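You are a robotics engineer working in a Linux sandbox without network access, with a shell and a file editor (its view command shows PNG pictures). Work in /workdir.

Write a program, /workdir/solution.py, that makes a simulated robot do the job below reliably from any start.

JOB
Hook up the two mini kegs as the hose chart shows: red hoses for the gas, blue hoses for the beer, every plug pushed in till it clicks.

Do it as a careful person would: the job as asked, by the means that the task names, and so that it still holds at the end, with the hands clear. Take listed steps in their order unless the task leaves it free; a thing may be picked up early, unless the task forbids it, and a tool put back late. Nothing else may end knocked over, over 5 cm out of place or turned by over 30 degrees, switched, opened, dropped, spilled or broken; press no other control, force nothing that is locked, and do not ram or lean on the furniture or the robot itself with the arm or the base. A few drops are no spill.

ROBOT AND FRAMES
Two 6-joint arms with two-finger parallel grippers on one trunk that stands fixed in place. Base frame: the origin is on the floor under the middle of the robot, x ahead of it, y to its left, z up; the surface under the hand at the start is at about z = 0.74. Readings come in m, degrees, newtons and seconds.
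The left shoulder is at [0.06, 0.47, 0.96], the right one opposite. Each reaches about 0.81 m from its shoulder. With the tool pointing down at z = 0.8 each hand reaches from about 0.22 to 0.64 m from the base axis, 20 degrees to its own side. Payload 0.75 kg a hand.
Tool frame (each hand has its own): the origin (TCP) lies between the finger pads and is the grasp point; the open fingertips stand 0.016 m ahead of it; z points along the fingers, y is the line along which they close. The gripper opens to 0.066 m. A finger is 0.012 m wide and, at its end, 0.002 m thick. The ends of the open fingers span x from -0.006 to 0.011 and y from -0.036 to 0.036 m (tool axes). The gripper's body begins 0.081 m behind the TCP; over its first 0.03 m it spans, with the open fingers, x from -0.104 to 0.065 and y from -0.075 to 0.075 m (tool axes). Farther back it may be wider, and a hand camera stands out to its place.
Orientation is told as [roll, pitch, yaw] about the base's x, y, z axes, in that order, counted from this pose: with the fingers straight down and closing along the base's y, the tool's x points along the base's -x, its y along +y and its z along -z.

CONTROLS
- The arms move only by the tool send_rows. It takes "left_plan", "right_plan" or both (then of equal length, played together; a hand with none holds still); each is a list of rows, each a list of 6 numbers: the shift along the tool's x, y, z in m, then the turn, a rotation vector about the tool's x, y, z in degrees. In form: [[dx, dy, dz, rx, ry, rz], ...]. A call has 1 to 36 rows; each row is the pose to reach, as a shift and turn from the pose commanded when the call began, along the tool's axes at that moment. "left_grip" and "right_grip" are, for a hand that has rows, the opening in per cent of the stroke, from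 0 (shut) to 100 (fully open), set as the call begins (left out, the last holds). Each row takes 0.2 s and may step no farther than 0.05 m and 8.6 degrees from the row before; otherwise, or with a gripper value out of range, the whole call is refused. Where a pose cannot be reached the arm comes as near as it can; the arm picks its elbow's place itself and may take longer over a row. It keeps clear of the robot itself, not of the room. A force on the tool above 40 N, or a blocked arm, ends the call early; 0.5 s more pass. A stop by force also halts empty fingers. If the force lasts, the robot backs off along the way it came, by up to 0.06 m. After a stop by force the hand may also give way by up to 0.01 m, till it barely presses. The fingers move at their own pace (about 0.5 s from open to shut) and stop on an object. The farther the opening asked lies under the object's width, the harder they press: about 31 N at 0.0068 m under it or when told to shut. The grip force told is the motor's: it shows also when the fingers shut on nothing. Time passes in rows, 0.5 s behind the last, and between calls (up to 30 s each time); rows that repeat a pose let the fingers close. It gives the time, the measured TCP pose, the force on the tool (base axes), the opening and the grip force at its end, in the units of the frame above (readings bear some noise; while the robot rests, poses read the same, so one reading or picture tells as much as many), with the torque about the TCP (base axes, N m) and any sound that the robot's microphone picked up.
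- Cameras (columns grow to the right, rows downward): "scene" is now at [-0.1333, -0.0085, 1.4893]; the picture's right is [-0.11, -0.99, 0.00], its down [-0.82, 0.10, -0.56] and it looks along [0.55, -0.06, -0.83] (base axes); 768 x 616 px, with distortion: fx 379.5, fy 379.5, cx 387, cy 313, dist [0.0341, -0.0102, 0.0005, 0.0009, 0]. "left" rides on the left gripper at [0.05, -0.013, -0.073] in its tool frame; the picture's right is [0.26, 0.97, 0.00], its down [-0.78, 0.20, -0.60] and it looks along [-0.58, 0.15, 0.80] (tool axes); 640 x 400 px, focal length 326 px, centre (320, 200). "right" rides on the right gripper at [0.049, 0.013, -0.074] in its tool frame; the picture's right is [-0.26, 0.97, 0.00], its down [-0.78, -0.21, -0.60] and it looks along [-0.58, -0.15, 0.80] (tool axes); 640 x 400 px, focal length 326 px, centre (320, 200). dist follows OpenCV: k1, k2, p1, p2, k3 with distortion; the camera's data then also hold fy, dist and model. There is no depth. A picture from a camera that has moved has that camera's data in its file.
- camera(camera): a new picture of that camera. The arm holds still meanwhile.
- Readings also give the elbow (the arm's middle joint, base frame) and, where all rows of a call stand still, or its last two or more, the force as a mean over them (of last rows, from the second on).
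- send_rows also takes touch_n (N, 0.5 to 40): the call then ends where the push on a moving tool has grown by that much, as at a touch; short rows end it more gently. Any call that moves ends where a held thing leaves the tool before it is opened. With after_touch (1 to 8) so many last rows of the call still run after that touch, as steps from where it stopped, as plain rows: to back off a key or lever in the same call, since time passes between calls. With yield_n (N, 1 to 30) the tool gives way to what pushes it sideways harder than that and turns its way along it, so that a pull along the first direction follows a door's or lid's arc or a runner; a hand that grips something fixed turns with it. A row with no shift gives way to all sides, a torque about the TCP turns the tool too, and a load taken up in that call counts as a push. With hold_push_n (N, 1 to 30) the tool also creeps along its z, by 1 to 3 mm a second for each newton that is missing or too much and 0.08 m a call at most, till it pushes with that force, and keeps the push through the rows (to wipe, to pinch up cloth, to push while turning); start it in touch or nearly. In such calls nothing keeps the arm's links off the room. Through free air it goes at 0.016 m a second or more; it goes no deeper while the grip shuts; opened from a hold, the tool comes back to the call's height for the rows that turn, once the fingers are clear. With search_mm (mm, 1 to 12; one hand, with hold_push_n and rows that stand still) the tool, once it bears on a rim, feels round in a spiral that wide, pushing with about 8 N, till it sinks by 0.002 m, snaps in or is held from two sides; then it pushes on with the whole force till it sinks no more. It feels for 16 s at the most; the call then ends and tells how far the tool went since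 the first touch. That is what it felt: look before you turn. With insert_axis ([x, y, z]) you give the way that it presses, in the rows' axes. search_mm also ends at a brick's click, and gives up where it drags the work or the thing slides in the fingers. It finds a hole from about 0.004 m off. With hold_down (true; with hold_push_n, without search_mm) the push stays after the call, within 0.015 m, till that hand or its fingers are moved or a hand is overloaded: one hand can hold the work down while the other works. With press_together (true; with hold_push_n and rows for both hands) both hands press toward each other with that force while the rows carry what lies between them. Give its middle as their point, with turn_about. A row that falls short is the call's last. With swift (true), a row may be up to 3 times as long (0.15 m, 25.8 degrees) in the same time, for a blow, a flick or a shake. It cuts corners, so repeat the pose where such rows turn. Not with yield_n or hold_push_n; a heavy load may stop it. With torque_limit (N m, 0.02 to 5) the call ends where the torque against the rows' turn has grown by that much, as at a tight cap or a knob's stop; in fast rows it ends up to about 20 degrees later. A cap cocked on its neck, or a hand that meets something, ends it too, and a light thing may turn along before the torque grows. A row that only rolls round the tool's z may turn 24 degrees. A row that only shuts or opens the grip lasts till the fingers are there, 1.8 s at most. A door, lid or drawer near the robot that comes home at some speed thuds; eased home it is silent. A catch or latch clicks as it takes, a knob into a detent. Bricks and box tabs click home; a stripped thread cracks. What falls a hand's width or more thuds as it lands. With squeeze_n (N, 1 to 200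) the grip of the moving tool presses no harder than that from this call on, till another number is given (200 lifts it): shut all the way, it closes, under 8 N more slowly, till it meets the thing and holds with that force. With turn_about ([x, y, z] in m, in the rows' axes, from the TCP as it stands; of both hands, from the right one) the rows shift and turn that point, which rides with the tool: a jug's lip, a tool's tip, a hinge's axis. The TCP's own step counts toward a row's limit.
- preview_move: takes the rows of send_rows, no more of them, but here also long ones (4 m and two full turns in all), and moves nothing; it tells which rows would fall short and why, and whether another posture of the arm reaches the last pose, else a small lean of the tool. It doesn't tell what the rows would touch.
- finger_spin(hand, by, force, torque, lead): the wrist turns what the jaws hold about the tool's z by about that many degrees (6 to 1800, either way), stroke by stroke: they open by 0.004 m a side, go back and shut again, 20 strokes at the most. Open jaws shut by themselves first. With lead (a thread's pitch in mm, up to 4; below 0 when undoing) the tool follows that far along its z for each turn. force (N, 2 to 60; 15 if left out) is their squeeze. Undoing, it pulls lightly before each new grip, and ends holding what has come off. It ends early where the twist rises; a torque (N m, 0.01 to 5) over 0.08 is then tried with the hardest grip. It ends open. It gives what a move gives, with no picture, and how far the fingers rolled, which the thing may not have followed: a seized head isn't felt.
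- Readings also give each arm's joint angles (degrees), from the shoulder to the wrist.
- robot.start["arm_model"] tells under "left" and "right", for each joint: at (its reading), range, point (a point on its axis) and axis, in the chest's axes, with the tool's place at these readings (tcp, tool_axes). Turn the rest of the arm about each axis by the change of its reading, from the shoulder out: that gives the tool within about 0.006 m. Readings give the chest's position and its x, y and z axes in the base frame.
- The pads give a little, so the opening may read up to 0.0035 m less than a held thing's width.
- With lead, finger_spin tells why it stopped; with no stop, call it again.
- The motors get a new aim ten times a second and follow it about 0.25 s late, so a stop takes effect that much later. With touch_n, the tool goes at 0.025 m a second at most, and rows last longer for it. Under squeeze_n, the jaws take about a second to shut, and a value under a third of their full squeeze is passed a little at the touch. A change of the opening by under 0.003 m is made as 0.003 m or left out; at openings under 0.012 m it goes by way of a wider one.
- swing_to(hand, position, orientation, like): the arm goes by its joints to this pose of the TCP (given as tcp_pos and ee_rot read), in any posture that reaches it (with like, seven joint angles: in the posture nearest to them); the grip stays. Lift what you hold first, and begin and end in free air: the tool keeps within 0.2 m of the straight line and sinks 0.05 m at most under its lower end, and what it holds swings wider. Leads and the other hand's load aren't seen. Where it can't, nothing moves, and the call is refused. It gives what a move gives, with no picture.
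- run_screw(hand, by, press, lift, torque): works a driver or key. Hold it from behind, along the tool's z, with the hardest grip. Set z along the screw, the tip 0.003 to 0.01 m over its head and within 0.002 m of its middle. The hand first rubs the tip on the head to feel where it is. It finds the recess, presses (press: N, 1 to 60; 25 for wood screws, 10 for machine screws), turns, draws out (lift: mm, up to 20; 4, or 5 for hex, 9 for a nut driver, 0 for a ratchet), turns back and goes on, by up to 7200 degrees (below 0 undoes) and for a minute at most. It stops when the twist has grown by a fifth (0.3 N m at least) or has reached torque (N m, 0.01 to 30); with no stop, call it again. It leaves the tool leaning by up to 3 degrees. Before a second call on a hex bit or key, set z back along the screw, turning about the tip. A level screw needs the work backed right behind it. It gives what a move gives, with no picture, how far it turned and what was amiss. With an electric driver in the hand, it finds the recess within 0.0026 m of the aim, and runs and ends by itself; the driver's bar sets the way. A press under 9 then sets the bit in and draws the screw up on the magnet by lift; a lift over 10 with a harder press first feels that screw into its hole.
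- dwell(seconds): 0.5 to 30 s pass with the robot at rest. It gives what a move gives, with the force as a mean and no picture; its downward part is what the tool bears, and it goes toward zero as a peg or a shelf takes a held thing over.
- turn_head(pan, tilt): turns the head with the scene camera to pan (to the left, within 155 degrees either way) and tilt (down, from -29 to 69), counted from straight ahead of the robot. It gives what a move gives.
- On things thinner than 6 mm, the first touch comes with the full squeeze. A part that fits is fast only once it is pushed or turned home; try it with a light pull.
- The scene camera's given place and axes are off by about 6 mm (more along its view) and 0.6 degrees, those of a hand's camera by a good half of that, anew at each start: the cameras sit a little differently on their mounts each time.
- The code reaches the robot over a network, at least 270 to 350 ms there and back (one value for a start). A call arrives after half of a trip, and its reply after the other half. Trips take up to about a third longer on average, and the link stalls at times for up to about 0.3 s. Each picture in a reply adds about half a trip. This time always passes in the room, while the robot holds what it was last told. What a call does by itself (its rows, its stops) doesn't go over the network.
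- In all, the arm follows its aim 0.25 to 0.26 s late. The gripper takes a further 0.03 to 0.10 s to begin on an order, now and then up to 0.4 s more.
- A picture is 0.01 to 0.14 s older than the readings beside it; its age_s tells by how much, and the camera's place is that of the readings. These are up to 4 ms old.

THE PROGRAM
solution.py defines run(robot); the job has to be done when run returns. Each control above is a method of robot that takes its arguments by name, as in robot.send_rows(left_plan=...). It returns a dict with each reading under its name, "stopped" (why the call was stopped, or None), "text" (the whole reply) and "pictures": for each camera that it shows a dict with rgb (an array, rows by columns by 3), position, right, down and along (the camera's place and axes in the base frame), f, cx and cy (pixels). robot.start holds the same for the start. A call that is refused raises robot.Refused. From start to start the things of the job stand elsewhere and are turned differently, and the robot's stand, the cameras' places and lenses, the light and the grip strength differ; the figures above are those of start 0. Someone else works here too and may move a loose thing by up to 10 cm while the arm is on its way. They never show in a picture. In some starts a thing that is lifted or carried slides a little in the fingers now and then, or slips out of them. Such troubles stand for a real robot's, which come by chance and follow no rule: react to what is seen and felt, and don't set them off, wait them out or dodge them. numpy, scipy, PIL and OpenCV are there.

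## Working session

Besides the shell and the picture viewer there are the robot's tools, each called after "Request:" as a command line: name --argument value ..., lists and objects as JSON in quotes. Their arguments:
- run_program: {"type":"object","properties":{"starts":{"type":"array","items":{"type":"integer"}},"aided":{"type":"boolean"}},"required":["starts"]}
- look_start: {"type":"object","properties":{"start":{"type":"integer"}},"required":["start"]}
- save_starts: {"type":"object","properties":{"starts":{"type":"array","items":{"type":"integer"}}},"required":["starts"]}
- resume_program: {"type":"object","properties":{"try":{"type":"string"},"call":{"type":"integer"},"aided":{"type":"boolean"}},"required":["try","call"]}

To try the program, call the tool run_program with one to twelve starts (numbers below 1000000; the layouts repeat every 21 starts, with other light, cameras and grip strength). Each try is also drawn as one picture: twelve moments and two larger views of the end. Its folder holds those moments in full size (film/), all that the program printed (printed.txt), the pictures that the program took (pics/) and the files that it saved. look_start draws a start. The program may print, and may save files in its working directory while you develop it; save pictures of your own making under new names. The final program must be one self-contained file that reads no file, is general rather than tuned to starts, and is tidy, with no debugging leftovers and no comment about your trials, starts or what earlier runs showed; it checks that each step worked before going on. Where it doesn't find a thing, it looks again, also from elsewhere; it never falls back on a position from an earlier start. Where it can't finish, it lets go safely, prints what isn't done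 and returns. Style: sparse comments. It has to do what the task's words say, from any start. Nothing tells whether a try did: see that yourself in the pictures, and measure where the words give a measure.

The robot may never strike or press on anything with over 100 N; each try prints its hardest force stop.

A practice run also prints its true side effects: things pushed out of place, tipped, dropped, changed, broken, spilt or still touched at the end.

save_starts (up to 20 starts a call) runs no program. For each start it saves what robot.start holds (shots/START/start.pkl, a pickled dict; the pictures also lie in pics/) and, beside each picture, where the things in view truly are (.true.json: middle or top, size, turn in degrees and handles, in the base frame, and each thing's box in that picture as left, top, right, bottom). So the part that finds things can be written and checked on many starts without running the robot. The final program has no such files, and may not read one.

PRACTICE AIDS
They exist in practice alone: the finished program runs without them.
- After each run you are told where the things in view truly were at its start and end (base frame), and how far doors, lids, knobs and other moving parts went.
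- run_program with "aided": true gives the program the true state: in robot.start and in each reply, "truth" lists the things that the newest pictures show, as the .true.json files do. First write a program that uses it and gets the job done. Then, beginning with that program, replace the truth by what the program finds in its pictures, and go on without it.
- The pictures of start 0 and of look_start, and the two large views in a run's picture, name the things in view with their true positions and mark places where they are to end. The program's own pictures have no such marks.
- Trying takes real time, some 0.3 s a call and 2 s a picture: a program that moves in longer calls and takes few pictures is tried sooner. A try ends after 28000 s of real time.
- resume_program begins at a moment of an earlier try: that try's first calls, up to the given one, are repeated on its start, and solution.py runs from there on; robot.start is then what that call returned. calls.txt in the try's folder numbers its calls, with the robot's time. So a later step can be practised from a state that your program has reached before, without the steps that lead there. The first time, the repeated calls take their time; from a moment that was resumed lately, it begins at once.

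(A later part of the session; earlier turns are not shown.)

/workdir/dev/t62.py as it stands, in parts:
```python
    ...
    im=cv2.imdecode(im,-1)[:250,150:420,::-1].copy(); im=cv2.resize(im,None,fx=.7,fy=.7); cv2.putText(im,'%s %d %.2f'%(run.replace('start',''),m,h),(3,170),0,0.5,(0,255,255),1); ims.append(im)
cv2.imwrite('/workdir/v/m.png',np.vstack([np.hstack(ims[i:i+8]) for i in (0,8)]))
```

```bash
cd /workdir; mkdir -p dev/bak58; cp dev/p_*.py dev/bak58/; cp solution.py dev/final58.py; cat > dev/fp.py <<'EOF'
"""fp.py run from to [cols] [filter]: montage of a final-build run's pictures"""
import cv2,numpy as np,glob,sys
run,a,b=sys.argv[1],int(sys.argv[2]),int(sys.argv[3]); cols=int(sys.argv[4]) if len(sys.argv)>4 else 4
only=[int(x) for x in sys.argv[5].split(',')] if len(sys.argv)>5 else None
fs=sorted(f for f in glob.glob(f'/workdir/runs/{run}/pics/*.png') if a<=int(f.split('/')[-1][:3])<=b and (not only or int(f.split('/')[-1][:3]) in only))
W=1600//cols; ims=[]
for f in fs:
    im=cv2.imread(f)
    im=cv2.resize(im[130:530,40:680] if 'scene' in f else im,(W,W*5//8),interpolation=cv2.INTER_AREA); cv2.putText(im,f.split('/')[-1][:-4],(3,16),0,0.5,(0,255,255),1); ims.append(im)
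while len(ims)%cols: ims.append(np.zeros_like(ims[0]))
cv2.imwrite('/workdir/v/m.png',np.vstack([np.hstack(ims[i:i+cols]) for i in range(0,len(ims),cols)]))
EOF
ls runs/058_start2101/pics | grep 'scene.png' | cut -c1-3 | tr '\n' ' ' | cut -c1-110; echo; ls runs/058_start2114/pics | grep 'scene.png' | cut -c1-3 | tr '\n' ' '; echo; ls runs/058_start2101/film
```

```text
000 011 012 063 114 171 219 261 307 344 376 421 460 462 464 466 468 470 472 474 476 478 480 482 490 492 494 49

000 011 024 037 050 063 075 076 127 159 199 207 235 276 320 374 425 472 516 561 568 599 
00_0s.png
01_810s.png
02_976s.png
03_1002s.png
04_1024s.png
05_1063s.png
06_1080s.png
07_1091s.png
08_1100s.png
09_1106s.png
10_1115s.png
11_1122s.png
```

```bash
cd /workdir; python3 dev/fp.py 058_start2101 421 466 5; ls; ls -d 058_start2101/* | head; cat 058_start2101/printed.txt | head -50
```

```text
__pycache__
dev
pics
runs
shots
solution.py
start0
vls: cannot access '058_start2101/*': No such file or directory
cat: 058_start2101/printed.txt: No such file or directory
```

```bash
cd /workdir/dev; wc *.py | tail -20; cat p_job.py
```

```text
    14     33    782 t30.py
    14     63    672 t31.py
    10     29    783 t32.py
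    28     98   1539 t33.py
    19    110   1147 t34.py
    24    118   1790 t35.py
    13     43   1265 t4.py
    11     39   1113 t5.py
    17     43   1173 t6.py
    28     73   1254 t60.py
    32    121   1845 t61.py
    18     76   1196 t62.py
    17     98   1200 t63.py
    12     66    888 t64.py
    39    171   2756 t7.py
    12     47   1137 t8.py
    10     45    756 t9.py
     4     20    182 tx.py
    16     75    837 when.py
  8769  54629 478944 total


# ---------------------------------------------------------------- the job

PARK = np.array([0.25, 0.45, 1.1])
KEG_LEEWAY = 0.035
HEAD_POSES = ((0, 48), (-14, 56), (14, 56), (0, 40))
AIM_OFFSETS = 0.001 * np.array([(-0.7, 0), (0.7, 0), (-2.2, 0), (-0.7, 1.6), (-0.7, -1.6)])


class Job:
    def __init__(self, robot):
        self.robot, self.state = robot, robot.start
        self.arms = [Arm(self, 'left'), Arm(self, 'right')]
        self.clicks = self.drags = 0
        self.sockets, self.mounts, self.filled = {}, {}, set()
        self.arm = self.held = self.colour = None
        self.tried, self.doubts, self.rests, self.rested, self.pitch = [], [], [], [], PITCH
        self.shift, self.expected = np.zeros(3), np.zeros(3)

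    def call(self, name, **arguments):
        try:
            reply = getattr(self.robot, name)(**arguments)
        except self.robot.Refused as refusal:
            raise Trouble(f'{name} was refused: {refusal}') from None
        self.clicks += any(word in str(reply.get('heard')) for word in ('snap', 'click'))
        self.state = {**self.state, **reply}
        if reply.get('heard'): self.log('heard', name, reply['heard'])  #D
        return reply

    def log(self, *what):  #D
        print('%3d %4d' % (self.robot.n, self.state['clock']), *[np.round(w, 3) if isinstance(w, (float, np.floating)) else w for w in what])  #D
  #D
    def true_plug(self, p):  #D
        return [(t['centre'], t['tilt']) for t in self.truth or [] if 'plug' in t['name'] and norm(np.array(t['centre']) - p) < 0.04]  #D
  #D
    def spy(self, camera='scene', colour=None):  #D
        reply = self.robot.spy(camera)  #D
        if reply: self.log('  spy', camera, [(t['centre'], t['tilt'], t['yaw']) for t in reply.get('truth') or [] if t['name'] == f'{self.colour} plug' and t['centre'][2] > 0.751 or not self.colour and t['name'].endswith('keg')])  #D
  #D
    def look(self, camera):
        reply = self.call('camera', camera=camera)
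        self.truth = reply.get('truth')  #D
        return View(reply['pictures'][camera], self.mounts.get(camera, np.zeros(3)))

    def room(self, arm, hose=None):
        hoses = [hose_beads(seated(self.sockets[a]), seated(self.sockets[b]))
                 for _, a, b in HOSES if a in self.filled and b in self.filled]
        if hose is not None:
            hoses.append(hose_beads(*[Part(end.centre - self.shift, end.axis) for end in hose]))
        return Room(arm, equipment_beads(self.sockets, self.filled), hoses, self.shift)

    def anchored(self, anchor, plug):
        return None if anchor is None else (seated(self.sockets[anchor] + self.shift), plug)

    # Moving about

    def travel(self, arm, pose, hose=None, grip=None, low=False):
        room, cost = self.room(arm, hose), np.inf
        if self.held is not None:
            cost, path = room.route(carry_path(arm.pose, self.held, pose), low)
        if not np.isfinite(cost):
            if self.held is not None: self.log('carry by joints')  #D
            cost, path = room.route(arm.sweep(*pose), low)
        self.log('travel', arm.side, pose[0], 'cost', cost, 'gap', min(room.gap(room.hard, *x) for x in path))  #D
        arm.trace(path, grip)

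    def park(self, arm):
        pose = PARK * [1, arm.left, 1], TOOL_DOWN
        if self.sockets and norm(arm.pose[0] - pose[0]) > 0.05:
            try:
                self.travel(arm, pose)
            except Trouble:
                self.slip_out(arm)
                raise
        if not arm.aim_known or norm(arm.pose[0] - pose[0]) > 0.05:
            arm.swing(*pose)

    def back_away(self, arm, opening, distance=0.07):
        self.held = None
        arm.relax()
        arm.grip(opening)
        p, R = arm.pose
        ways = [distance * (0.3 * UP - R[:, 2]), -0.03 * R[:, 2], 0.05 * UP, 0.02 * UP]
        arm.nudge(p + next((way for way in ways if np.isfinite(arm.strain(p + way, R))), 0), R, 0.012)
        self.arm = None

    def slip_out(self, arm):
        """Tips the hand forward and draws it back, so that a loop of hose slides off the lump on its back."""
        p, R = arm.pose
        room, azimuth = self.room(arm), bearing(np.cross(R[:, 1], UP))
        options = []
        for dip, back, up in itertools.product((105, 90, 75, 60), (0.12, 0.08, 0.04), (-0.03, 0, 0.03)):
            tipped = facing(azimuth, np.radians(dip))
            start = p + R @ LUMP - tipped @ LUMP + up * UP
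            poses = (start, tipped), (start - back * level(azimuth), tipped)
            path = between((p, R), poses[0], 0.02, 6) + between(*poses, 0.025, 6)
            cost = sum(room.cost(*pose, 0.04) for pose in poses) + 100 * max(0, BENCH + 0.08 - start[2])
            options.append((cost + (105 - dip) / 15 - 30 * back + 25 * up, path))
        for cost, path in sorted(options, key=first):
            if cost < 10 and all(np.isfinite(arm.strain(*pose)) for pose in path):
                self.log('slip out', cost, path[-1][0], path[-1][1][:, 2])  #D
                arm.trace(path)
                return

    # Finding things

    def calibrate(self, arm):
        """Finds where the hand's camera truly sits, from two pictures of the open fingers that agree."""
        fits = []
        for aside in (0.33, 0.45, 0.25, 0.39):
            arm.swing(PARK * [1, aside / PARK[1] * arm.left, 1], TOOL_DOWN)
            if arm.reading('grip_width') < 0.06:
                arm.grip(100)
            view = self.look(arm.side)
            fits.append(fit_mount(view, *arm.pose, arm.reading('grip_width')))
            self.log('mount', arm.side, fits[-1][0] * 1000, fits[-1][1])  #D
            if any(norm(fits[-1][0] - mount) < 0.0015 for mount, _ in fits[:-1]):
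                break
        self.mounts[arm.side] = max(fits, key=lambda fit: fit[1])[0]
        arm.eye = arm.eye + view.R @ self.mounts[arm.side] @ arm.pose[1]

    def survey(self):
        for pan, tilt in HEAD_POSES:
            self.call('turn_head', pan=pan, tilt=tilt)
            view = self.look('scene')
            sockets, scores = find_sockets(view)
            self.log('survey', np.round(scores, 2), *[v[:2] for v in sockets.values()])  #D
            if (np.array(scores) > [0.2, 0.15, 0.08, 0.4, 0.4]).all():
                self.sockets = sockets
                return view
        raise Trouble('the sockets were not found')

    def overviews(self):
        """Pictures of the bench from one head pose after another. The kegs stand loose, so they are followed."""
        for i, (pan, tilt) in enumerate(HEAD_POSES):
            if norm(np.subtract(self.state['head pan, tilt'], (pan, tilt))) > 2:
                self.call('turn_head', pan=pan, tilt=tilt)
            view = self.look('scene')
            kegs = find_kegs(view, self.sockets['splitter IN'], self.sockets['tap PALE'])
            for (gas, beer, score), names in zip(kegs, (SOCKETS[4:6], SOCKETS[6:8])):
                moved = max(norm(gas - self.sockets[names[0]]), norm(beer - self.sockets[names[1]]))
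                if i == 0 and score > 0.45 and moved > 0.012 + 0.012 * len(self.filled & set(names)):
                    self.log('KEG MOVED', names, moved, gas, beer)  #D
                    self.sockets.update(zip(names, (gas, beer)))
            yield view

    def bench_plugs(self, view, colour=None):
        return find_bench_plugs(view, colour or self.colour, self.sockets['splitter IN'][0] + 0.03)

    def free_end(self, view, plugs, anchor):
        """Which of the plugs is the loose one of the hose that sits in the anchor socket, if any."""
        start = self.sockets[anchor] + 0.02 * UP
        edge = level_grid((0.235, 0.236), (-0.75, 0.75), BENCH + 0.01, 0.006)[0]
        plugs = [plug for plug in plugs if norm(plug.centre - start) < HOSE_LENGTH + 0.05]
        gaps = gaps_from(view, self.colour, start, [*(plug.centre for plug in plugs), *edge])
        gaps = np.minimum(gaps - min(gaps.min(), 0.06 + gaps.min() / 2), 0.16) / 0.04
        options = [(min(gaps[len(plugs):].min() + 2, 6.5), None)]
        for doubt, plug in zip(gaps, plugs):
            doubt += 10 * max(0, 0.95 - plug.score) + max(0, 0.2 - norm((plug.centre - start)[:2])) / 0.04
            doubt += min(norm(plug.centre - self.expected) / 0.08, 2)
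            doubt += max((weight * np.clip(1.6 - norm(plug.centre - place) / 0.01, 0, 1)
                          for weight, place in self.doubts), default=0)
            options.append((doubt, plug))
        self.log('free end', [(p and p.centre[:2].round(3).tolist(), p and round(p.score, 1), round(float(d), 1)) for d, p in options], self.expected)  #D
        return min(options, key=first)[1]

    def tries_at(self, plug, arm):
        return sum(norm(plug.centre - place) < 0.02 and other is arm for place, other in self.tried)

    def sight_plug(self, arm, guess, searches, others=()):
        """The plug near the guess, unless it is rather one of the others. Each search is (radius, spread of axis)."""
        def miss(fit, plug):
            return norm(fit.centre - plug.centre) + angle(fit.axis, plug.axis) / 4000

        view, found = self.look(arm.side), []
        for radius, sd_axis in searches:
            found += [fit for fit in find_plugs(view, self.colour, *guess[:2], radius, sd_axis)
                      if fit.score > 0.5 and norm(fit.centre - guess.centre) < 1.5 * radius + 0.005
                      and all(miss(fit, guess) < miss(fit, other) for other in others)]
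            if any(fit.score > 0.65 for fit in found):
                break
        self.log('  sight', [(f.centre.round(3).tolist(), f.axis.round(2).tolist(), round(f.score, 2)) for f in found], self.true_plug(guess.centre))  #D
        return max(found, default=None, key=lambda fit: fit.score - 0.1 * miss(fit, guess) / radius)

    def check_hold(self, arm):
        """Looks how the plug sits in the fingers, and returns the picture."""
        view, (p, R) = self.look(arm.side), arm.pose
        if not 0.011 < arm.reading('grip_width') < 0.0205:
            raise Trouble('the fingers do not hold a plug')
        fit = fit_held(view, self.colour, p + R @ self.held.centre, R @ self.held.axis, R[:, 1])
        if fit.score > 0.5:
            self.held = Part((fit.centre - p) @ R, fit.axis @ R, fit.score)
        else:
            self.held = self.held._replace(score=(self.held.score + fit.score) / 2)
        self.log('  held', (self.held.centre * 1000).round(1), 'pitch %.1f side %.1f' % (held_pitch(self.held), np.degrees(self.held.axis[1])), fit.score, arm.reading('grip_width'), self.true_plug(p))  #D
        return view

    def need_good_hold(self):
        held = self.held
        placed = 26 < held_pitch(held) < 56 and 0.012 < jutting(held) < 0.028 and bite(held) > 0.003
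        if held.score < 0.42 or not placed:
            raise Trouble('the plug sits badly in the fingers')

    def sight_socket(self, arm, name, azimuth, far_end):
        """The socket's ring, told from its neighbours by the pattern that they make together."""
        colour = {socket: colour for colour, *ends in HOSES for socket in ends}
        others = [place - self.sockets[name] for other, place in self.sockets.items()
                  if other != name and other not in self.filled and colour[other] == self.colour]
        guess, room = self.sockets[name] + self.shift, self.room(arm)
        towards = (far_end - guess)[1] * arm.left > 0
        sightings = []
        for view in (0, 1, 3, 2) if towards else (1, 0, 2, 3):
            poses = {turn: lookout(guess, azimuth + turn, arm, view) for turn in np.arange(-4, 5) * 0.2}
            cost, pose = min(((room.cost(*pose) + 6 * turn ** 2, pose) for turn, pose in poses.items()), key=first)
            if cost > 10:
                continue
            # A far end that lies on the bench would swing away if the hand rose much.
            self.travel(arm, pose, low=far_end[2] < BENCH + 0.05)
            rings = [ring for ring in find_rings(self.check_hold(arm), self.colour, guess, UP, 0.1)
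                     if ring.score > 0.4 and abs(ring.centre[2] - guess[2]) < 0.035]
            for ring in rings:
                mates = sum(any(norm(mate.centre - ring.centre - step) < 0.014 for mate in rings) for step in others)
                merit = 3 * ring.score - 0.9 + 0.8 * mates - (norm(ring.centre - guess) / 0.04) ** 2
                sightings.append((merit, ring))
            self.log('  rings', [((r.centre - guess).round(3).tolist(), round(r.score, 2), round(m, 2)) for m, r in sightings])  #D
            merit, ring = max(sightings, key=first, default=(-1, None))
            if merit > 0.4 and ring.score > 0.8:
                break
        merit, ring = max(sightings, key=first, default=(-1, None))
        if merit < 0.3:
            raise Trouble(f'{name} was not seen')
        self.shift = ring.centre - self.sockets[name]
        return ring

    def sight_ring(self, arm, ring, *radii):
        view, found = self.check_hold(arm), []
        self.need_good_hold()
        for radius in radii:
            found += [fit for fit in find_rings(view, self.colour, *ring[:2], radius)
                      if fit.score > 0.45 and norm(fit.centre - ring.centre) < radius + 0.006]
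            if any(fit.score > 0.7 for fit in found):
                break
        self.log('  ring', [(r.centre, r.axis.round(3), round(r.score, 2)) for r in sorted(found, key=lambda r: -r.score)][:1])  #D
        return max(found, key=lambda fit: fit.score, default=None)

    def approach(self, arm, ring, azimuth):
        """Brings the plug over the socket look by look, till the ring is seen where it was expected."""
        room = self.room(arm)
        steep = hold_at(max(held_pitch(self.held), 39))._replace(centre=self.held.centre)
        poses = [peeking(arm, steep, ring, azimuth, 0.024, -0.003, side * 0.02 * arm.left) for side in (1, -1)]
        for cost, pose in sorted(((np.round(room.cost(*pose)), pose) for pose in poses), key=first):
            if cost < 15:
                arm.nudge(*pose)
                seen = self.sight_ring(arm, ring, 0.022)
                if seen is not None and seen.score > 0.6:
                    ring = seen
                    break
        else:
            return None
        for beyond, aside in ((0.005, 0), (0.005, 0), (0, 0.014 * arm.left), (0.008, 0), (0, -0.014 * arm.left)):
            arm.nudge(*peeking(arm, self.held, ring, azimuth, max(0.006 + beyond, 0.009), beyond, aside), 0.01)
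< truncated lines 283-556 >
....held) - ring.centre) @ rot(UP * azimuth) * 1000).round(1))  #D
            if norm(np.cross(p + R @ tip_of(self.held) - ring.centre, ring.axis)) > leeway:
                raise Trouble('the plug is beside its socket')
            askew = abs(held_pitch(self.held) - self.pitch) > (10 if force > 18 else 16)
            if askew or jutting(self.held) < 0.017 or np.isinf(arm.strain(*pose)):
                self.log('  regrip')  #D
                self.regrip(arm, ring, azimuth)
                pose = self.straightened(arm, ring, azimuth, self.held)
            arm.nudge(*pose)
            p0 = arm.pose[0]  #D
            arm.press(-ring.axis, force, 3, sway)
            self.log('  push', force, ((arm.pose[0] - p0) @ rot(UP * azimuth) * 1000).round(1), arm.reading('wrist_force'))  #D
            if self.clicks > clicks:
                return
            arm.relax()
            self.recheck_hold(arm)
            leeway = 0.012
        raise Trouble('the plug does not click')

    def plug_in(self, arm, name, far_end):
        socket, clicks = self.sockets[name], self.clicks
        dislike = fouling(far_end - socket)
        for _ in range(3):
            self.shift = arm.likely_shift(socket)
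            costs = self.room(arm).insertion(socket + self.shift, self.held) + dislike
            ring = self.sight_socket(arm, name, AZIMUTHS[costs.argmin()], far_end)
            self.spy()  #D
            self.need_good_hold()
            costs = self.room(arm).insertion(ring.centre, self.held) + dislike
            azimuth = AZIMUTHS[costs.argmin()]
            self.log('insert', name, arm.side, 'cost', costs.min(), 'az', np.degrees(azimuth))  #D
            if costs.min() > 25:
                raise Trouble(f'there is no room for the hand at {name}')
            ring = self.approach(arm, ring, azimuth)
            ring = ring and self.enter(arm, ring, azimuth)
            if ring:
                break
            self.log('NOT ENTERED')  #D
            dislike += 3 * np.exp(-((AZIMUTHS - azimuth) / 0.2) ** 2)
        else:
            raise Trouble(f'the plug does not go into {name}')
        self.spy()  #D
        if self.clicks == clicks:
            self.push_home(arm, ring, azimuth)
        self.filled.add(name)
        arm.shifts.append((socket, self.shift))
        self.log('SEATED', name)  #D
        self.back_away(arm, 45, 0.03)
        self.slip_out(arm)
        self.spy()  #D

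    # Choosing what to do

    def spots(self, view, socket, partner):
        """Places where the loose end of a hose in this socket could wait, as (cost, plug), best first."""
        place, goal = self.sockets[socket], self.sockets[partner]
        free = ndimage.distance_transform_edt(cv2.blur(np.maximum(*view.colour.values()), (3, 3)) < 0.3)
        plugs = [plug for colour in view.colour for plug in self.bench_plugs(view, colour) if plug.score > 0.8]
        rooms = [self.room(arm) for arm in self.arms]
        costs = [min(room.best_pitch(goal)[1] + fouling(place - goal)) for room in rooms]
        reach = 0.33 if place[2] > 0.86 else 0.375

        def lying(turn, radius):
            way = -level(np.radians(turn))
            return Part(place * [1, 1, 0] + radius * way + (BENCH + 0.013) * UP, nose_down(way, place))

        options = []
        for turn, radius in itertools.product((-68, -58, -48, -38, -26, 26, 38, 48, 58, 68), (reach, reach - 0.03)):
            plug = lying(turn, radius)
            if not self.sockets['tap STOUT'][1] < plug.centre[1] < self.sockets['regulator OUT'][1] + 0.1:
                continue
            # The plug trails behind the hand, which mostly leaves it nearer to the equipment than planned.
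            landings = [lying(turn + np.sign(turn) * miss, radius - 0.015) for miss in (-4, 5, 14)]
            cost = min((cost + np.mean([min(room.grasp(landing)[0], 24) for landing in landings])
                        for room, cost in zip(rooms, costs) if cost < 20), default=np.inf)
            cost += ((abs(turn) - 50) / 20) ** 2 + 10 * (reach - radius) + max(0, (0.34 - plug.centre[0]) / 0.04) ** 2
            cost += 2 * (plug.axis[1] * (goal - place)[1] < 0 and 'OUT' not in socket + partner)
            clearance = sample(free, view.project(plug.centre[None]))[0] * view.depth(plug.centre) / view.f
            cost += max(0, 1 - clearance / 0.03)
            cost += sum(3 * max(0, 1 - norm(other.centre - plug.centre) / 0.08) for other in plugs)
            options.append((cost, plug))
        return sorted(options, key=first)

    def crowding(self, view, plug):
        """How much hose lies where the fingers would come down beside a plug, or runs close past its tip."""
        def hose_at(along, aside):
            places = plug.centre + np.array(list(itertools.product(along, aside))) @ [plug.axis, side]
            return sample(np.maximum(*view.colour.values()), view.project(places))

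        side = unit(np.cross(UP, plug.axis))
        return (hose_at((-0.008, 0, 0.008), (-0.024, -0.019, 0.019, 0.024)).mean()
                + min(0.35, 2 * hose_at((0.027, 0.031), np.arange(-5, 6) * 0.003).max()))

    def rests_for(self, view, plug, carrier, ways):
        """Places to lay a loose hose's plug down, as (cost, plug): drawn out, and handy for an arm that can go on."""
        tail, rooms = plug.centre - HOSE_LENGTH * plug.axis, {arm: self.room(arm) for arm in self.arms}
        xs = np.arange(0.3, self.sockets['splitter IN'][0] - 0.14, 0.035)
        ys = np.arange(self.sockets['tap STOUT'][1] - 0.08, self.sockets['regulator OUT'][1] + 0.1, 0.04)
        rests = []
        for x, y in itertools.product(xs, ys):
            rest = Part(np.array([x, y, BENCH + 0.009]), level(np.copysign(np.pi / 2, y - tail[1])))
            pose = laying(rest.centre, bearing(rest.axis), PITCH)
            costs = {arm: min(30, room.cost(*pose, 0.05, weight=42)) for arm, room in rooms.items()}
            cost = min(costs[arm] + bother + 4 * (rest.axis[1] * spot.axis[1] > 0) for bother, arm, _, spot in ways)
            cost += 30 * max(0, HOSE_LENGTH + 0.06 - norm(rest.centre - tail)) + 8 * norm(rest.centre - plug.centre)
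            rests.append((cost + costs[carrier] / 2 + 8 * self.crowding(view, rest), rest))
        rests.sort(key=first)
        return [(cost - rests[0][0], rest) for cost, rest in rests[:10]]

    def openings(self, view, ends):
        """The ways to begin with a hose, as (cost, arm, socket, spot for its other end)."""
        for name, partner in (ends, ends[::-1]):
            spots = self.spots(view, name, partner)
            dislike = 2 * ('BEER' in name) + ('splitter' in name)
            for arm in self.arms:
                pitch, reach = self.room(arm).best_pitch(self.sockets[name])
                for wait, spot in spots:
                    cost = wait + dislike + min(reach + fouling(spot.axis))
                    if wait < spots[0][0] + 10 and np.isfinite(cost):
                        yield cost + dangling(arm, hold_at(pitch - 3), spot)[0], arm, name, spot

    def first_end(self, ends):
        """Plugs any loose hose into one of the two sockets, or first moves one to where it is easier to take."""
        for view in self.overviews():
            plugs = [Part(centre, unit(axis * [1, 1, 0]), score) for centre, axis, score in self.bench_plugs(view)]
            grasps = [(self.room(arm).grasp(plug)[0] + 12 * self.crowding(view, plug) + 3 * self.tries_at(plug, arm)
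                       + 30 * max(0, 0.95 - plug.score), arm, plug) for arm in self.arms for plug in plugs]
            easiest = min(grasps, key=first, default=[np.inf])
            if np.isfinite(easiest[0]):
                break
        else:
            raise Trouble(f'no loose {self.colour} hose was found within reach')
        ways = sorted((way for way in self.openings(view, ends) if np.isfinite(way[0])), key=first)
        if not ways:
            raise Trouble(f'neither {ends[0]} nor {ends[1]} can be reached')
        options = [(cost + bother + 5 * (plug.axis[1] * spot.axis[1] > 0), arm, plug, name, spot)
                   for cost, arm, plug in grasps for bother, taker, name, spot in ways
                   if taker is arm and cost < max(easiest[0] + 8, 16)]
        options.append((easiest[0] + ways[0][0] + 20, *easiest[1:], None, None))
        cost, arm, plug, name, spot = min(options, key=first)
        self.log('FIRST', name or 'TIGHT move', arm.side, 'cost', cost, easiest[0], plug.centre, plug.axis, 'spot', spot and spot.centre)  #D
        self.pitch = PITCH if name is None else self.room(arm).best_pitch(self.sockets[name])[0]
        self.rests = self.rests_for(view, plug, arm, ways)
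        self.pick(arm, plug, None, plugs)
        if name is None:
            rest = self.rests[0][1]
            self.plant(arm, Part(rest.centre - HOSE_LENGTH * rest.axis, -rest.axis))
            return
        self.mend_hold(arm, None)
        self.expected, self.doubts = spot.centre, [(7, other.centre) for other in plugs]
        self.plant(arm, spot)
        self.plug_in(arm, name, spot.centre)

    def second_end(self, anchor, name):
        """Plugs in the other end, or moves it first to where an arm that reaches the socket can take it."""
        for view in self.overviews():
            plugs = self.bench_plugs(view)
            plug = self.free_end(view, plugs, anchor)
            if plug is not None:
                break
        self.rests = self.spots(view, anchor, name)[:8]
        options = []
        if plug is not None:
            heading, outward = unit(np.array([plug.axis, plug.centre - self.sockets[anchor]]) * [1, 1, 0])
            way = unit(np.copysign(2, heading @ outward) * heading + outward)
            plug = Part(plug.centre, nose_down(way, self.sockets[anchor]))
            holds = [self.room(arm).best_pitch(self.sockets[name]) for arm in self.arms]
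            easiest = min(costs.min() for _, costs in holds)
            for arm, (pitch, costs) in zip(self.arms, holds):
                cost = self.room(arm, self.anchored(anchor, plug)).grasp(plug, pitch)[0] + 4 * self.tries_at(plug, arm)
                options.append((cost + min(costs.min() - easiest, 9), costs.min() < max(18, easiest + 1), arm, pitch))
        cost, reaches, arm, self.pitch = min(options, key=first, default=(np.inf, False, None, PITCH))
        if plug is not None: self.log('SECOND', name, arm.side, 'cost', cost, reaches, plug.centre)  #D
        if cost > 15 + 5 * self.drags:
            self.drags += 1
            self.drag(view, anchor, self.rests)
            self.doubts += [(4, other.centre) for other in plugs]
            return
        self.pick(arm, plug, anchor, plugs)
        if reaches:
            self.mend_hold(arm, anchor)
            self.stand_up(arm, anchor)
            self.plug_in(arm, name, self.sockets[anchor])

    def clear_hands(self):
        """Lays down what a hand still holds, and parks both arms."""
        for attempt in range(3):
            try:
                if self.held is not None and self.arm.reading('grip_width') > 0.004 and attempt < 2:
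                    self.put_down(self.arm)
                elif self.arm is not None:
                    self.back_away(self.arm, 60)
            except Trouble as trouble:
                print('Trying again:', trouble)
                self.log('TROUBLE in recovery', trouble)  #D
        for arm in self.arms:
            self.park(arm)
        self.shift = np.zeros(3)

    def prepare(self):
        """Finds the sockets, and eases a keg back off any hose that it stands on, as the hose would drag it along."""
        view = self.survey()
        for names in (SOCKETS[4:6], SOCKETS[6:8]):
            keg = home = np.mean([self.sockets[name] for name in names], 0)
            depth = 0.005
            while depth < 0.06 and norm(keg - home) < KEG_LEEWAY - 0.004 and stands_on_hose(view, keg):
                try:
                    self.shove(home, depth)
                except Trouble as trouble:
                    print('Trying again:', trouble)
                    self.log('TROUBLE', trouble)  #D
                self.clear_hands()
                view = self.survey()
                keg = np.mean([self.sockets[name] for name in names], 0)
                depth += min(0.013, KEG_LEEWAY - norm(keg - home))
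                self.log('keg', keg - home, stands_on_hose(view, keg))  #D

    def shove(self, keg, depth):
        """Pushes low on a keg's wall with the open fingertips, this far beyond where the wall stood at first."""
        options = []
        for arm, azimuth, dip in itertools.product(self.arms, (0, -0.15, 0.15, -0.3, 0.3), (0.55, 0.7, 0.85)):
            R = facing(azimuth, dip)
            wall = keg * [1, 1, 0] - 0.06 * level(azimuth) + (BENCH + 0.06) * UP - 0.016 * R[:, 2]
            cost = self.room(arm).cost(wall - 0.05 * level(azimuth), R) + 10 * abs(azimuth) + dip
            options.append((cost, arm, wall, level(azimuth), R))
        cost, arm, wall, way, R = min(options, key=first)
        self.log('SHOVE', arm.side, cost, wall, way, R[:, 2], depth)  #D
        if cost > 12:
            raise Trouble('there is no room to ease a keg off a hose')
        self.arm = arm
        self.travel(arm, (wall - 0.05 * way + 0.05 * UP, R), grip=100)
        arm.nudge(wall - 0.03 * way, R)
        self.spy(arm.side)  #D
        arm.nudge(wall + depth * way, R, 0.003)
        self.log('  shoved', arm.pose[0] - wall, arm.reading('wrist_force'))  #D
        self.spy()  #D
        self.back_away(arm, 100)

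    def connect(self, colour, *ends):
        self.colour, self.tried, self.rested, self.drags = colour, [], [], 0
        for _ in range(20):
            todo = [name for name in ends if name not in self.filled]
            try:
                self.clear_hands()
                if not todo:
                    return
                if len(todo) == 2:
                    self.first_end(ends)
                else:
                    self.second_end(ends[ends[0] == todo[0]], todo[0])
            except Trouble as trouble:
                print('Trying again:', trouble)
                self.log('TROUBLE', trouble)  #D
                self.troubles = getattr(self, 'troubles', 0) + 1  #D
                self.spy()  #D
                if self.troubles >= STOP: raise RuntimeError  #D
        self.clear_hands()
        if not self.filled.issuperset(ends):
            raise Trouble(f'the hose from {ends[0]} to {ends[1]} could not be connected')


def run(robot):
    job = Job(robot)
    try:
        for arm in job.arms:
            job.calibrate(arm)
            job.park(arm)
        job.prepare()
        if STOP == 0: return  #D
        for hose in HOSES:
            job.connect(*hose)
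    except Trouble as trouble:
        print('Giving up:', trouble)
    job.look('scene')  #D
    missing = [name for name in SOCKETS if name not in job.filled]
    print('Not plugged in: ' + ', '.join(missing) if missing else 'All five hoses are plugged in.')
```

View /workdir/v/m.png

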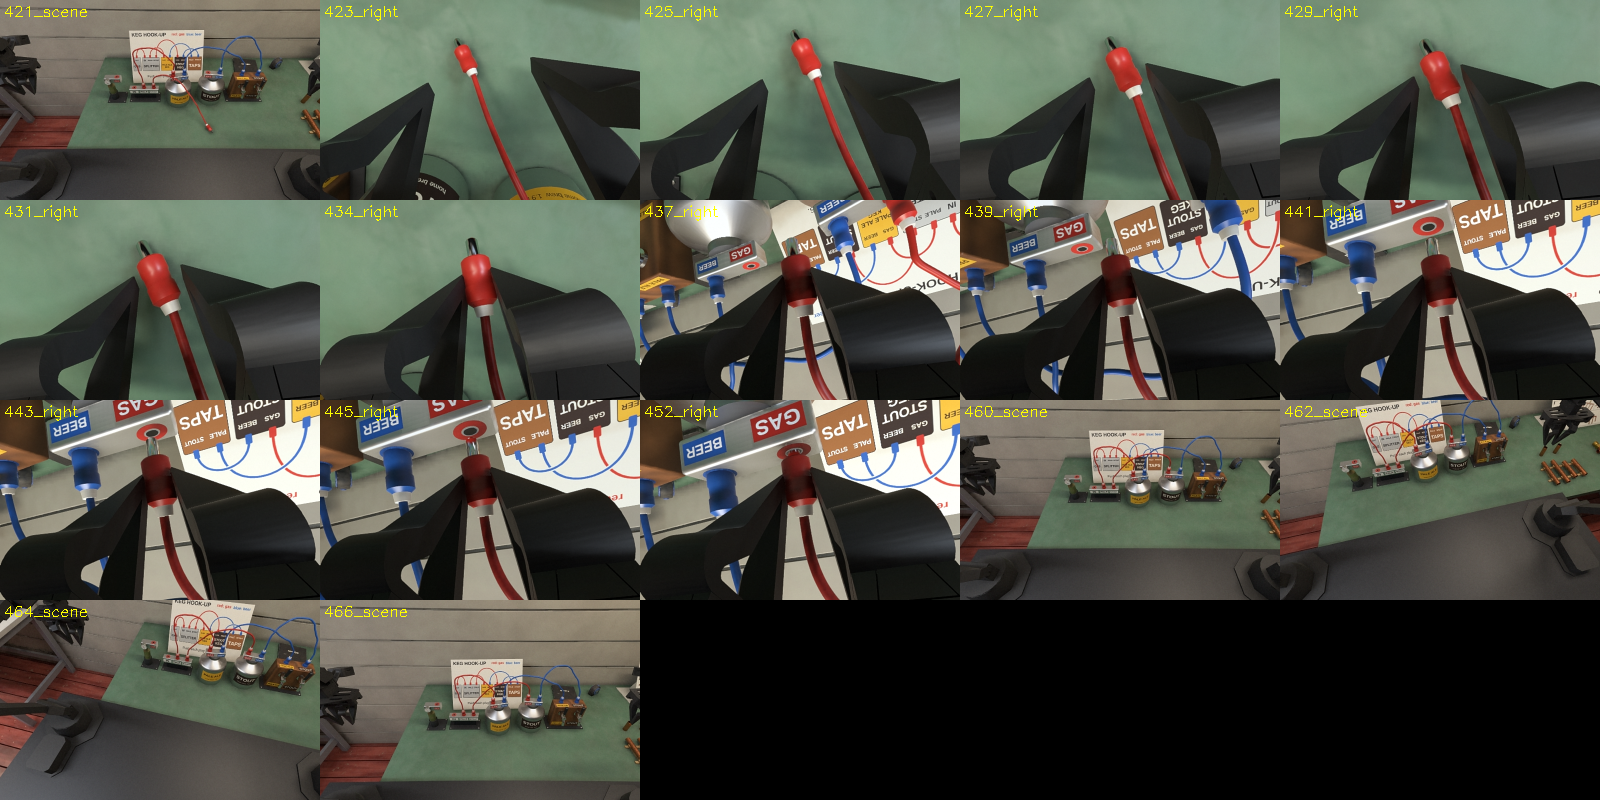

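```bash
cd /workdir/dev; sed -n 283,560p p_job.py | grep -v '#D$'
```

```text
        """Closes in on one of the plugs look by look, grasps it and lifts it."""
        def grasp(*near):
            room = self.room(arm, self.anchored(anchor, plug))
            cost, p, R = room.grasp(headed(plug, heading, 0.42), self.pitch, *near)
            if cost > limit:
                raise Trouble('there is no room to grasp a plug')
            return p, R

        def sighted(*searches):
            seen = self.sight_plug(arm, plug, searches, others)
            if seen is None:
                self.doubts.append((1 + self.tries_at(plug, arm), plug.centre))
                raise Trouble('a plug is not where it was')
            return seen

        limit, heading = min(27 + 8 * self.tries_at(plug, arm), 50), self.heading(arm, plug, anchor)
        self.tried.append((plug.centre, arm))
        others = [other for other in plugs if other.score > 0.85 and norm(other.centre - plug.centre) > 0.012]
        pose, self.arm = grasp(), arm
        self.travel(arm, backed(*pose, 0.1), self.anchored(anchor, plug), grip=100)
        seen = sighted((0.04, 15 if anchor is None else 25), (0.055, 30), (0.055, 90))
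        offset = (seen.centre - plug.centre) * [1, 1, 0]
        self.expected = plug.centre
        self.doubts += [(3, other.centre) for other in others]
        plug, self.shift = seen, 0.7 * np.clip(offset, -0.02, 0.02)
        others = [other._replace(centre=other.centre + offset) for other in others]
        heading = self.heading(arm, plug, anchor)
        pose = grasp()
        if norm(rotvec(pose[1] @ arm.pose[1].T)) > 0.4 or not arm.can_nudge(*backed(*pose, 0.05)):
            self.travel(arm, backed(*pose, 0.1), self.anchored(anchor, plug))
            plug = sighted((0.025, 20))
            pose = grasp(pose[1])
        for distance, opening in ((0.05, 70), (0.022, 54), (0.008, 42 if anchor is None else 46)):
            arm.nudge(*backed(*pose, distance), distance / 2 + 0.004, opening)
            plug = sighted((0.013, 12), (0.035, 20))
            if anchor is None:
                heading = bearing(plug.axis)
            pose = grasp(pose[1], 0.3 if distance > 0.03 else 0.06)
        lead = np.zeros(3)
        for look in range(8):
            # The back of the hand may bear on an arching hose and shove its plug ahead.
            arm.nudge(pose[0] + lead, pose[1], 0.008)
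            seen = self.sight_plug(arm, plug, ((0.012, 10), (0.04, 20)), others) or plug
            forward = unit(seen.axis * [1, 1, 0])
            slid, plug = (seen.centre - plug.centre) @ forward, seen
            lead = forward * min(slid, 0.015) * (slid > 0.006)
            pose = grasp(pose[1], 0.04)
            if norm(pose[0] - arm.pose[0]) < 0.0028 + 0.0003 * look:
                break
        p, R = arm.pose
        arm.grip(0)
        if not 0.0135 < arm.reading('grip_width') < 0.0205:
            raise Trouble('the fingers did not close on the plug alone')
        self.held = Part(GRASP_POINT, unit(plug.axis @ R * [1, 0, 1]), 0.0)
        self.rests.append((12, plug._replace(centre=plug.centre - self.shift)))
        way = np.zeros(3) if anchor is None else unit((self.sockets[anchor] - p) * [1, 1, 0])
        arm.rise(0.06 * UP + 0.01 * way, 0.012)
        self.check_hold(arm)

    def mend_hold(self, arm, anchor):
        """If the plug was taken too square or too shallow, presses it to the bench in a light grip to set it right."""
        if self.held.score > 0.5 and (held_pitch(self.held) < 30 or bite(self.held) < 0.004):
            room, options = self.room(arm), []
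            pitches = min(held_pitch(self.held), PITCH), min(self.pitch, 42)
            holds = np.linspace([*self.held.centre, pitches[0]], [*GRASP_POINT, pitches[1]], 12)
            for (wait, rest), turn in itertools.product(self.rests, (0, -0.5, 0.5, -1, 1)):
                centre = rest.centre * [1, 1, 0] + (BENCH + 0.009) * UP
                if anchor is not None:
                    centre += 0.02 * unit((self.sockets[anchor] - centre) * [1, 1, 0])
                poses = [laying(centre, bearing(rest.axis) + turn, hold[3], hold[:3]) for hold in holds]
                cost = sum(room.cost(*poses[i], 0.035, weight=42) for i in (0, -1)) + 5 * norm(centre - arm.pose[0])
                options.append((wait + cost + 2 * abs(abs(turn) - 0.5 * (anchor is not None)), poses))
            cost, poses = min(options, key=first)
            if cost < 25:
                p, R = poses[0]
                self.travel(arm, (p + 0.05 * UP, R))
                arm.nudge(p - 0.003 * UP, R, 0.007)
                sink = (max(arm.pose[0][2] - p[2], -0.004) - 0.007) * UP
                arm.grip(0, squeeze=8)
                arm.trace([(p + sink, R) for p, R in poses])
                arm.grip(0)
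                arm.rise(0.06 * UP, 0.012)
                self.held = hold_at(holds[-1, 3] - 3)._replace(score=0.0)
                self.check_hold(arm)
        self.need_good_hold()

    def stand_up(self, arm, anchor):
        """Raises the plug and tips it towards upright, so that the hand cannot scoop up the hose when it turns."""
        p, R = arm.pose
        room, hose = self.room(arm), -R @ self.held.axis
        way = (p - self.sockets[anchor]) * [1, 1, 0]
        options = []
        for short, radius, height in itertools.product((15, 25, 35, 45), (0.27, 0.24, 0.3), (0.2, 0.15)):
            turn = rot(unit(np.cross(hose, UP)) * np.radians(max(0, angle(hose, UP) - short)))
            tip = self.sockets[anchor] * [1, 1, 0] + min(radius, norm(way)) * unit(way) + (BENCH + height) * UP
            pose = holding(self.held, tip, turn @ R)
            options.append((room.cost(*pose, 0.05) + short / 10 - 10 * height + 10 * abs(radius - 0.27), pose))
        cost, pose = min(options, key=first)
        if cost < 12:
            self.travel(arm, pose)

    def plant(self, arm, spot):
        """Hoists the hose out from among the others, and stands its far plug beyond the spot, to be dragged there."""
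        cost, pose = dangling(arm, self.held, spot)
        if pose is None:
            raise Trouble('the far end of the hose cannot be laid out')
        self.travel(arm, hoisting(arm, self.held, arm.pose, pose))
        self.travel(arm, pose)
        arm.send([arm.aim] * 5)
        p, R = pose
        steps = [p - 0.09 * UP - back * unit(spot.axis * [1, 1, 0]) for back in (0.08, 0.04, 0)]
        arm.nudge(next((step for step in steps if arm.can_nudge(step, R)), p), R)

    def put_down(self, arm):
        arm.relax()
        arm.rise(0.03 * UP, 0.006)
        room, pitch, options = self.room(arm), min(held_pitch(self.held), PITCH), []
        for wait, plug in self.rests:
            wait += 3 * sum(norm(plug.centre - place) < 0.05 for place in self.rested)
            for axis in (plug.axis, unit(plug.axis * [1, 1, 0])):
                cost, _, R = room.grasp(Part(plug.centre, axis), pitch)
                options.append((wait + cost, R, Part(plug.centre, axis)))
        cost, R, plug = min(options, key=first)
        if not np.isfinite(cost):
            raise Trouble('there is no room to put the plug down')
        R = turn_onto(R @ hold_at(pitch).axis, plug.axis) @ R
        p = plug.centre - R @ self.held.centre
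        self.expected = plug.centre
        self.rested.append(plug.centre)
        self.travel(arm, (p + 0.07 * UP, R))
        arm.nudge(p + 0.008 * UP, R, 0.01)
        self.back_away(arm, 60)

    def drag(self, view, anchor, spots):
        """Pinches the hose of a plug that cannot be seen or taken, and swings it round to a better place."""
        socket, options = self.sockets[anchor], []
        middle = socket * [1, 1, 0] + (BENCH + 0.03) * UP
        radii, ways = np.arange(0.38, 0.15, -0.025), circle(1, 360)[95:266]
        places = middle + radii[:, None, None] * ways
        gaps = gaps_from(view, self.colour, socket + 0.02 * UP, places.reshape(-1, 3)).reshape(len(radii), -1)
        for i, arm, flip, dip in itertools.product(range(2, len(radii)), self.arms, (0, np.pi), (1.57, 1.1)):
            def pinch(azimuth, radius, height):
                return middle + radius * level(azimuth) + (height - 0.03) * UP, facing(azimuth + flip, dip)

            room, start = self.room(arm), bearing(ways[gaps[i].argmin()])
            grip = pinch(start, radii[i], 0.022)
            cost = (gaps[i].min() + gaps[i - 2].min() - 2 * gaps.min()) / 0.02 - 25 * radii[i] + 3 * (dip < 1.5)
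            cost += room.cost(*grip, weight=30) + 50 * (grip[0][0] < 0.26) + 3 * self.tries_at(Part(grip[0], UP), arm)
            for wait, spot in spots[:8] if cost < 40 else []:
                turn = wrapped(bearing(spot.axis) - start)
                turns = np.linspace(0, turn, 2 + int(abs(turn) / 0.2))
                path = [grip, *(pinch(start + t, radii[i] - 0.03, 0.1) for t in turns)]
                path.append(pinch(start + turn, radii[i] - 0.02, 0.035))
                bother = wait + room.cost(*path[-2]) + room.cost(*path[-1]) + abs(turn) + 20 * max(0, 0.35 - abs(turn))
                options.append((cost + bother, arm, path, spot))
        cost, arm, path, spot = min(options, key=first, default=[np.inf] * 4)
        if gaps.min() > 0.3 or cost > 40:
            raise Trouble('the loose end of a hose was not found')
        self.arm = arm
        self.tried.append((path[0][0], arm))
        self.travel(arm, backed(*path[0], 0.12), grip=100)
        arm.nudge(*path[0])
        arm.grip(0)
        if arm.reading('grip_width') < 0.0005:
            raise Trouble('the fingers missed the hose')
        arm.trace([pose for a, b in zip([arm.pose] + path[1:], path[1:]) for pose in between(a, b, 0.015, 4)])
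        self.expected = spot.centre
        self.back_away(arm, 60)

    def depth(self, arm, ring):
        p, R = arm.pose
        return (ring.centre - p - R @ tip_of(self.held)) @ ring.axis

    def enter(self, arm, ring, azimuth):
        """Works the tip into the socket as far as the catch, and gives the ring as last seen; None if it fails."""
        def over(height, offset=(0, 0)):
            forward = unit(np.cross(level(azimuth + np.pi / 2), ring.axis))
            tip = ring.centre + height * ring.axis + offset[0] * forward + offset[1] * np.cross(ring.axis, forward)
            return holding(self.held, tip, upright(self.held, azimuth, ring.axis))

        clicks = self.clicks
        for offset in AIM_OFFSETS:
            arm.nudge(*over(0.006, offset), 0.005)
            ring = self.sight_ring(arm, ring, 0.005) or ring
            for height in (0.004, 0.001, -0.002):
                arm.nudge(*over(height, offset))
            if self.depth(arm, ring) < -0.005:
                break
            arm.press(-ring.axis, 10, 3)
            if 0.0028 < self.depth(arm, ring) < 0.006:
                arm.press(-ring.axis, 13, 2)
            arm.relax()
            self.check_hold(arm)
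            if 0.0045 < self.depth(arm, ring) < 0.015 or self.clicks > clicks:
                return ring
            arm.rise((0.009 + self.depth(arm, ring)) * ring.axis, 0.003)
        arm.rise(0.03 * ring.axis, 0.006)
        return None

    def straightened(self, arm, ring, azimuth, held):
        """The pose that holds the plug upright, turned about the part of its stem that is in the socket."""
        p, R = arm.pose
        deep = self.depth(arm, ring) / 2
        tip = p + R @ (tip_of(self.held) - deep * self.held.axis) - deep * ring.axis
        return holding(held, tip, upright(held, azimuth, ring.axis))

    def recheck_hold(self, arm):
        """A plug in its socket fits the picture poorly, but its stem cannot have gone far sideways."""
        before = self.held
        self.check_hold(arm)
        if self.held.score < 0.6 and norm(np.cross(tip_of(self.held) - tip_of(before), before.axis)) > 0.004:
            self.held = before

    def regrip(self, arm, ring, azimuth):
        """Takes a plug that stands in its socket higher up, at the steepest handy angle that the arm can manage."""
        holds = [hold_at(pitch) for pitch in np.arange(self.pitch, 25, -3)]
        holds = [hold._replace(centre=GRASP_POINT + 0.002 * hold.axis) for hold in holds]
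        poses = [self.straightened(arm, ring, azimuth, hold) for hold in holds]
        i = np.argmin([arm.strain(*pose) + 2 * i for i, pose in enumerate(poses)])
        arm.grip(40)
        arm.nudge(*poses[i])
        arm.grip(0)
        self.held = holds[i]
        self.recheck_hold(arm)

    def push_home(self, arm, ring, azimuth):
        """Presses the plug in till it clicks, and takes it anew whenever it sits low or askew in the fingers."""
        clicks, leeway = self.clicks, 0.0065
        for force, sway in ((16, 0), (18, 2.5), (20, 4), (24, 2), (24, 4), (28, 3), (28, 5)):
            p, R = pose = self.straightened(arm, ring, azimuth, self.held)
            if norm(np.cross(p + R @ tip_of(self.held) - ring.centre, ring.axis)) > leeway:
                raise Trouble('the plug is beside its socket')
            askew = abs(held_pitch(self.held) - self.pitch) > (10 if force > 18 else 16)
            if askew or jutting(self.held) < 0.017 or np.isinf(arm.strain(*pose)):
                self.regrip(arm, ring, azimuth)
                pose = self.straightened(arm, ring, azimuth, self.held)
            arm.nudge(*pose)
            arm.press(-ring.axis, force, 3, sway)
            if self.clicks > clicks:
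                return
            arm.relax()
            self.recheck_hold(arm)
            leeway = 0.012
        raise Trouble('the plug does not click')

    def plug_in(self, arm, name, far_end):
        socket, clicks = self.sockets[name], self.clicks
        dislike = fouling(far_end - socket)
        for _ in range(3):
            self.shift = arm.likely_shift(socket)
            costs = self.room(arm).insertion(socket + self.shift, self.held) + dislike
```

```bash
cd /workdir; ls runs | tail -14; cat runs/058_start2101/printed.txt | head -12; cat dev/fp.py
```

```text
056_start777779
057_start119
058_start2100
058_start2101
058_start2102
058_start2103
058_start2104
058_start2105
058_start2106
058_start2107
058_start2108
058_start2109
058_start2113
058_start2114
Trying again: the plug sits badly in the fingers
Trying again: the plug sits badly in the fingers
Trying again: no loose red hose was found within reach
Trying again: no loose red hose was found within reach
Trying again: a plug is not where it was
Trying again: no loose red hose was found within reach
Trying again: a plug is not where it was
Trying again: no loose red hose was found within reach
Trying again: no loose red hose was found within reach
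Trying again: no loose red hose was found within reach
Trying again: no loose red hose was found within reach
Trying again: no loose red hose was found within reach
"""fp.py run from to [cols] [filter]: montage of a final-build run's pictures"""
import cv2,numpy as np,glob,sys
run,a,b=sys.argv[1],int(sys.argv[2]),int(sys.argv[3]); cols=int(sys.argv[4]) if len(sys.argv)>4 else 4
only=[int(x) for x in sys.argv[5].split(',')] if len(sys.argv)>5 else None
fs=sorted(f for f in glob.glob(f'/workdir/runs/{run}/pics/*.png') if a<=int(f.split('/')[-1][:3])<=b and (not only or int(f.split('/')[-1][:3]) in only))
W=1600//cols; ims=[]
for f in fs:
    im=cv2.imread(f)
    im=cv2.resize(im[130:530,40:680] if 'scene' in f else im,(W,W*5//8),interpolation=cv2.INTER_AREA); cv2.putText(im,f.split('/')[-1][:-4],(3,16),0,0.5,(0,255,255),1); ims.append(im)
while len(ims)%cols: ims.append(np.zeros_like(ims[0]))
cv2.imwrite('/workdir/v/m.png',np.vstack([np.hstack(ims[i:i+cols]) for i in range(0,len(ims),cols)]))
```

```bash
cd /workdir; python3 dev/fp.py 058_start2101 0 421 3 11,63,114,171,219,261,307,344,376
```

```text
(no output)
```

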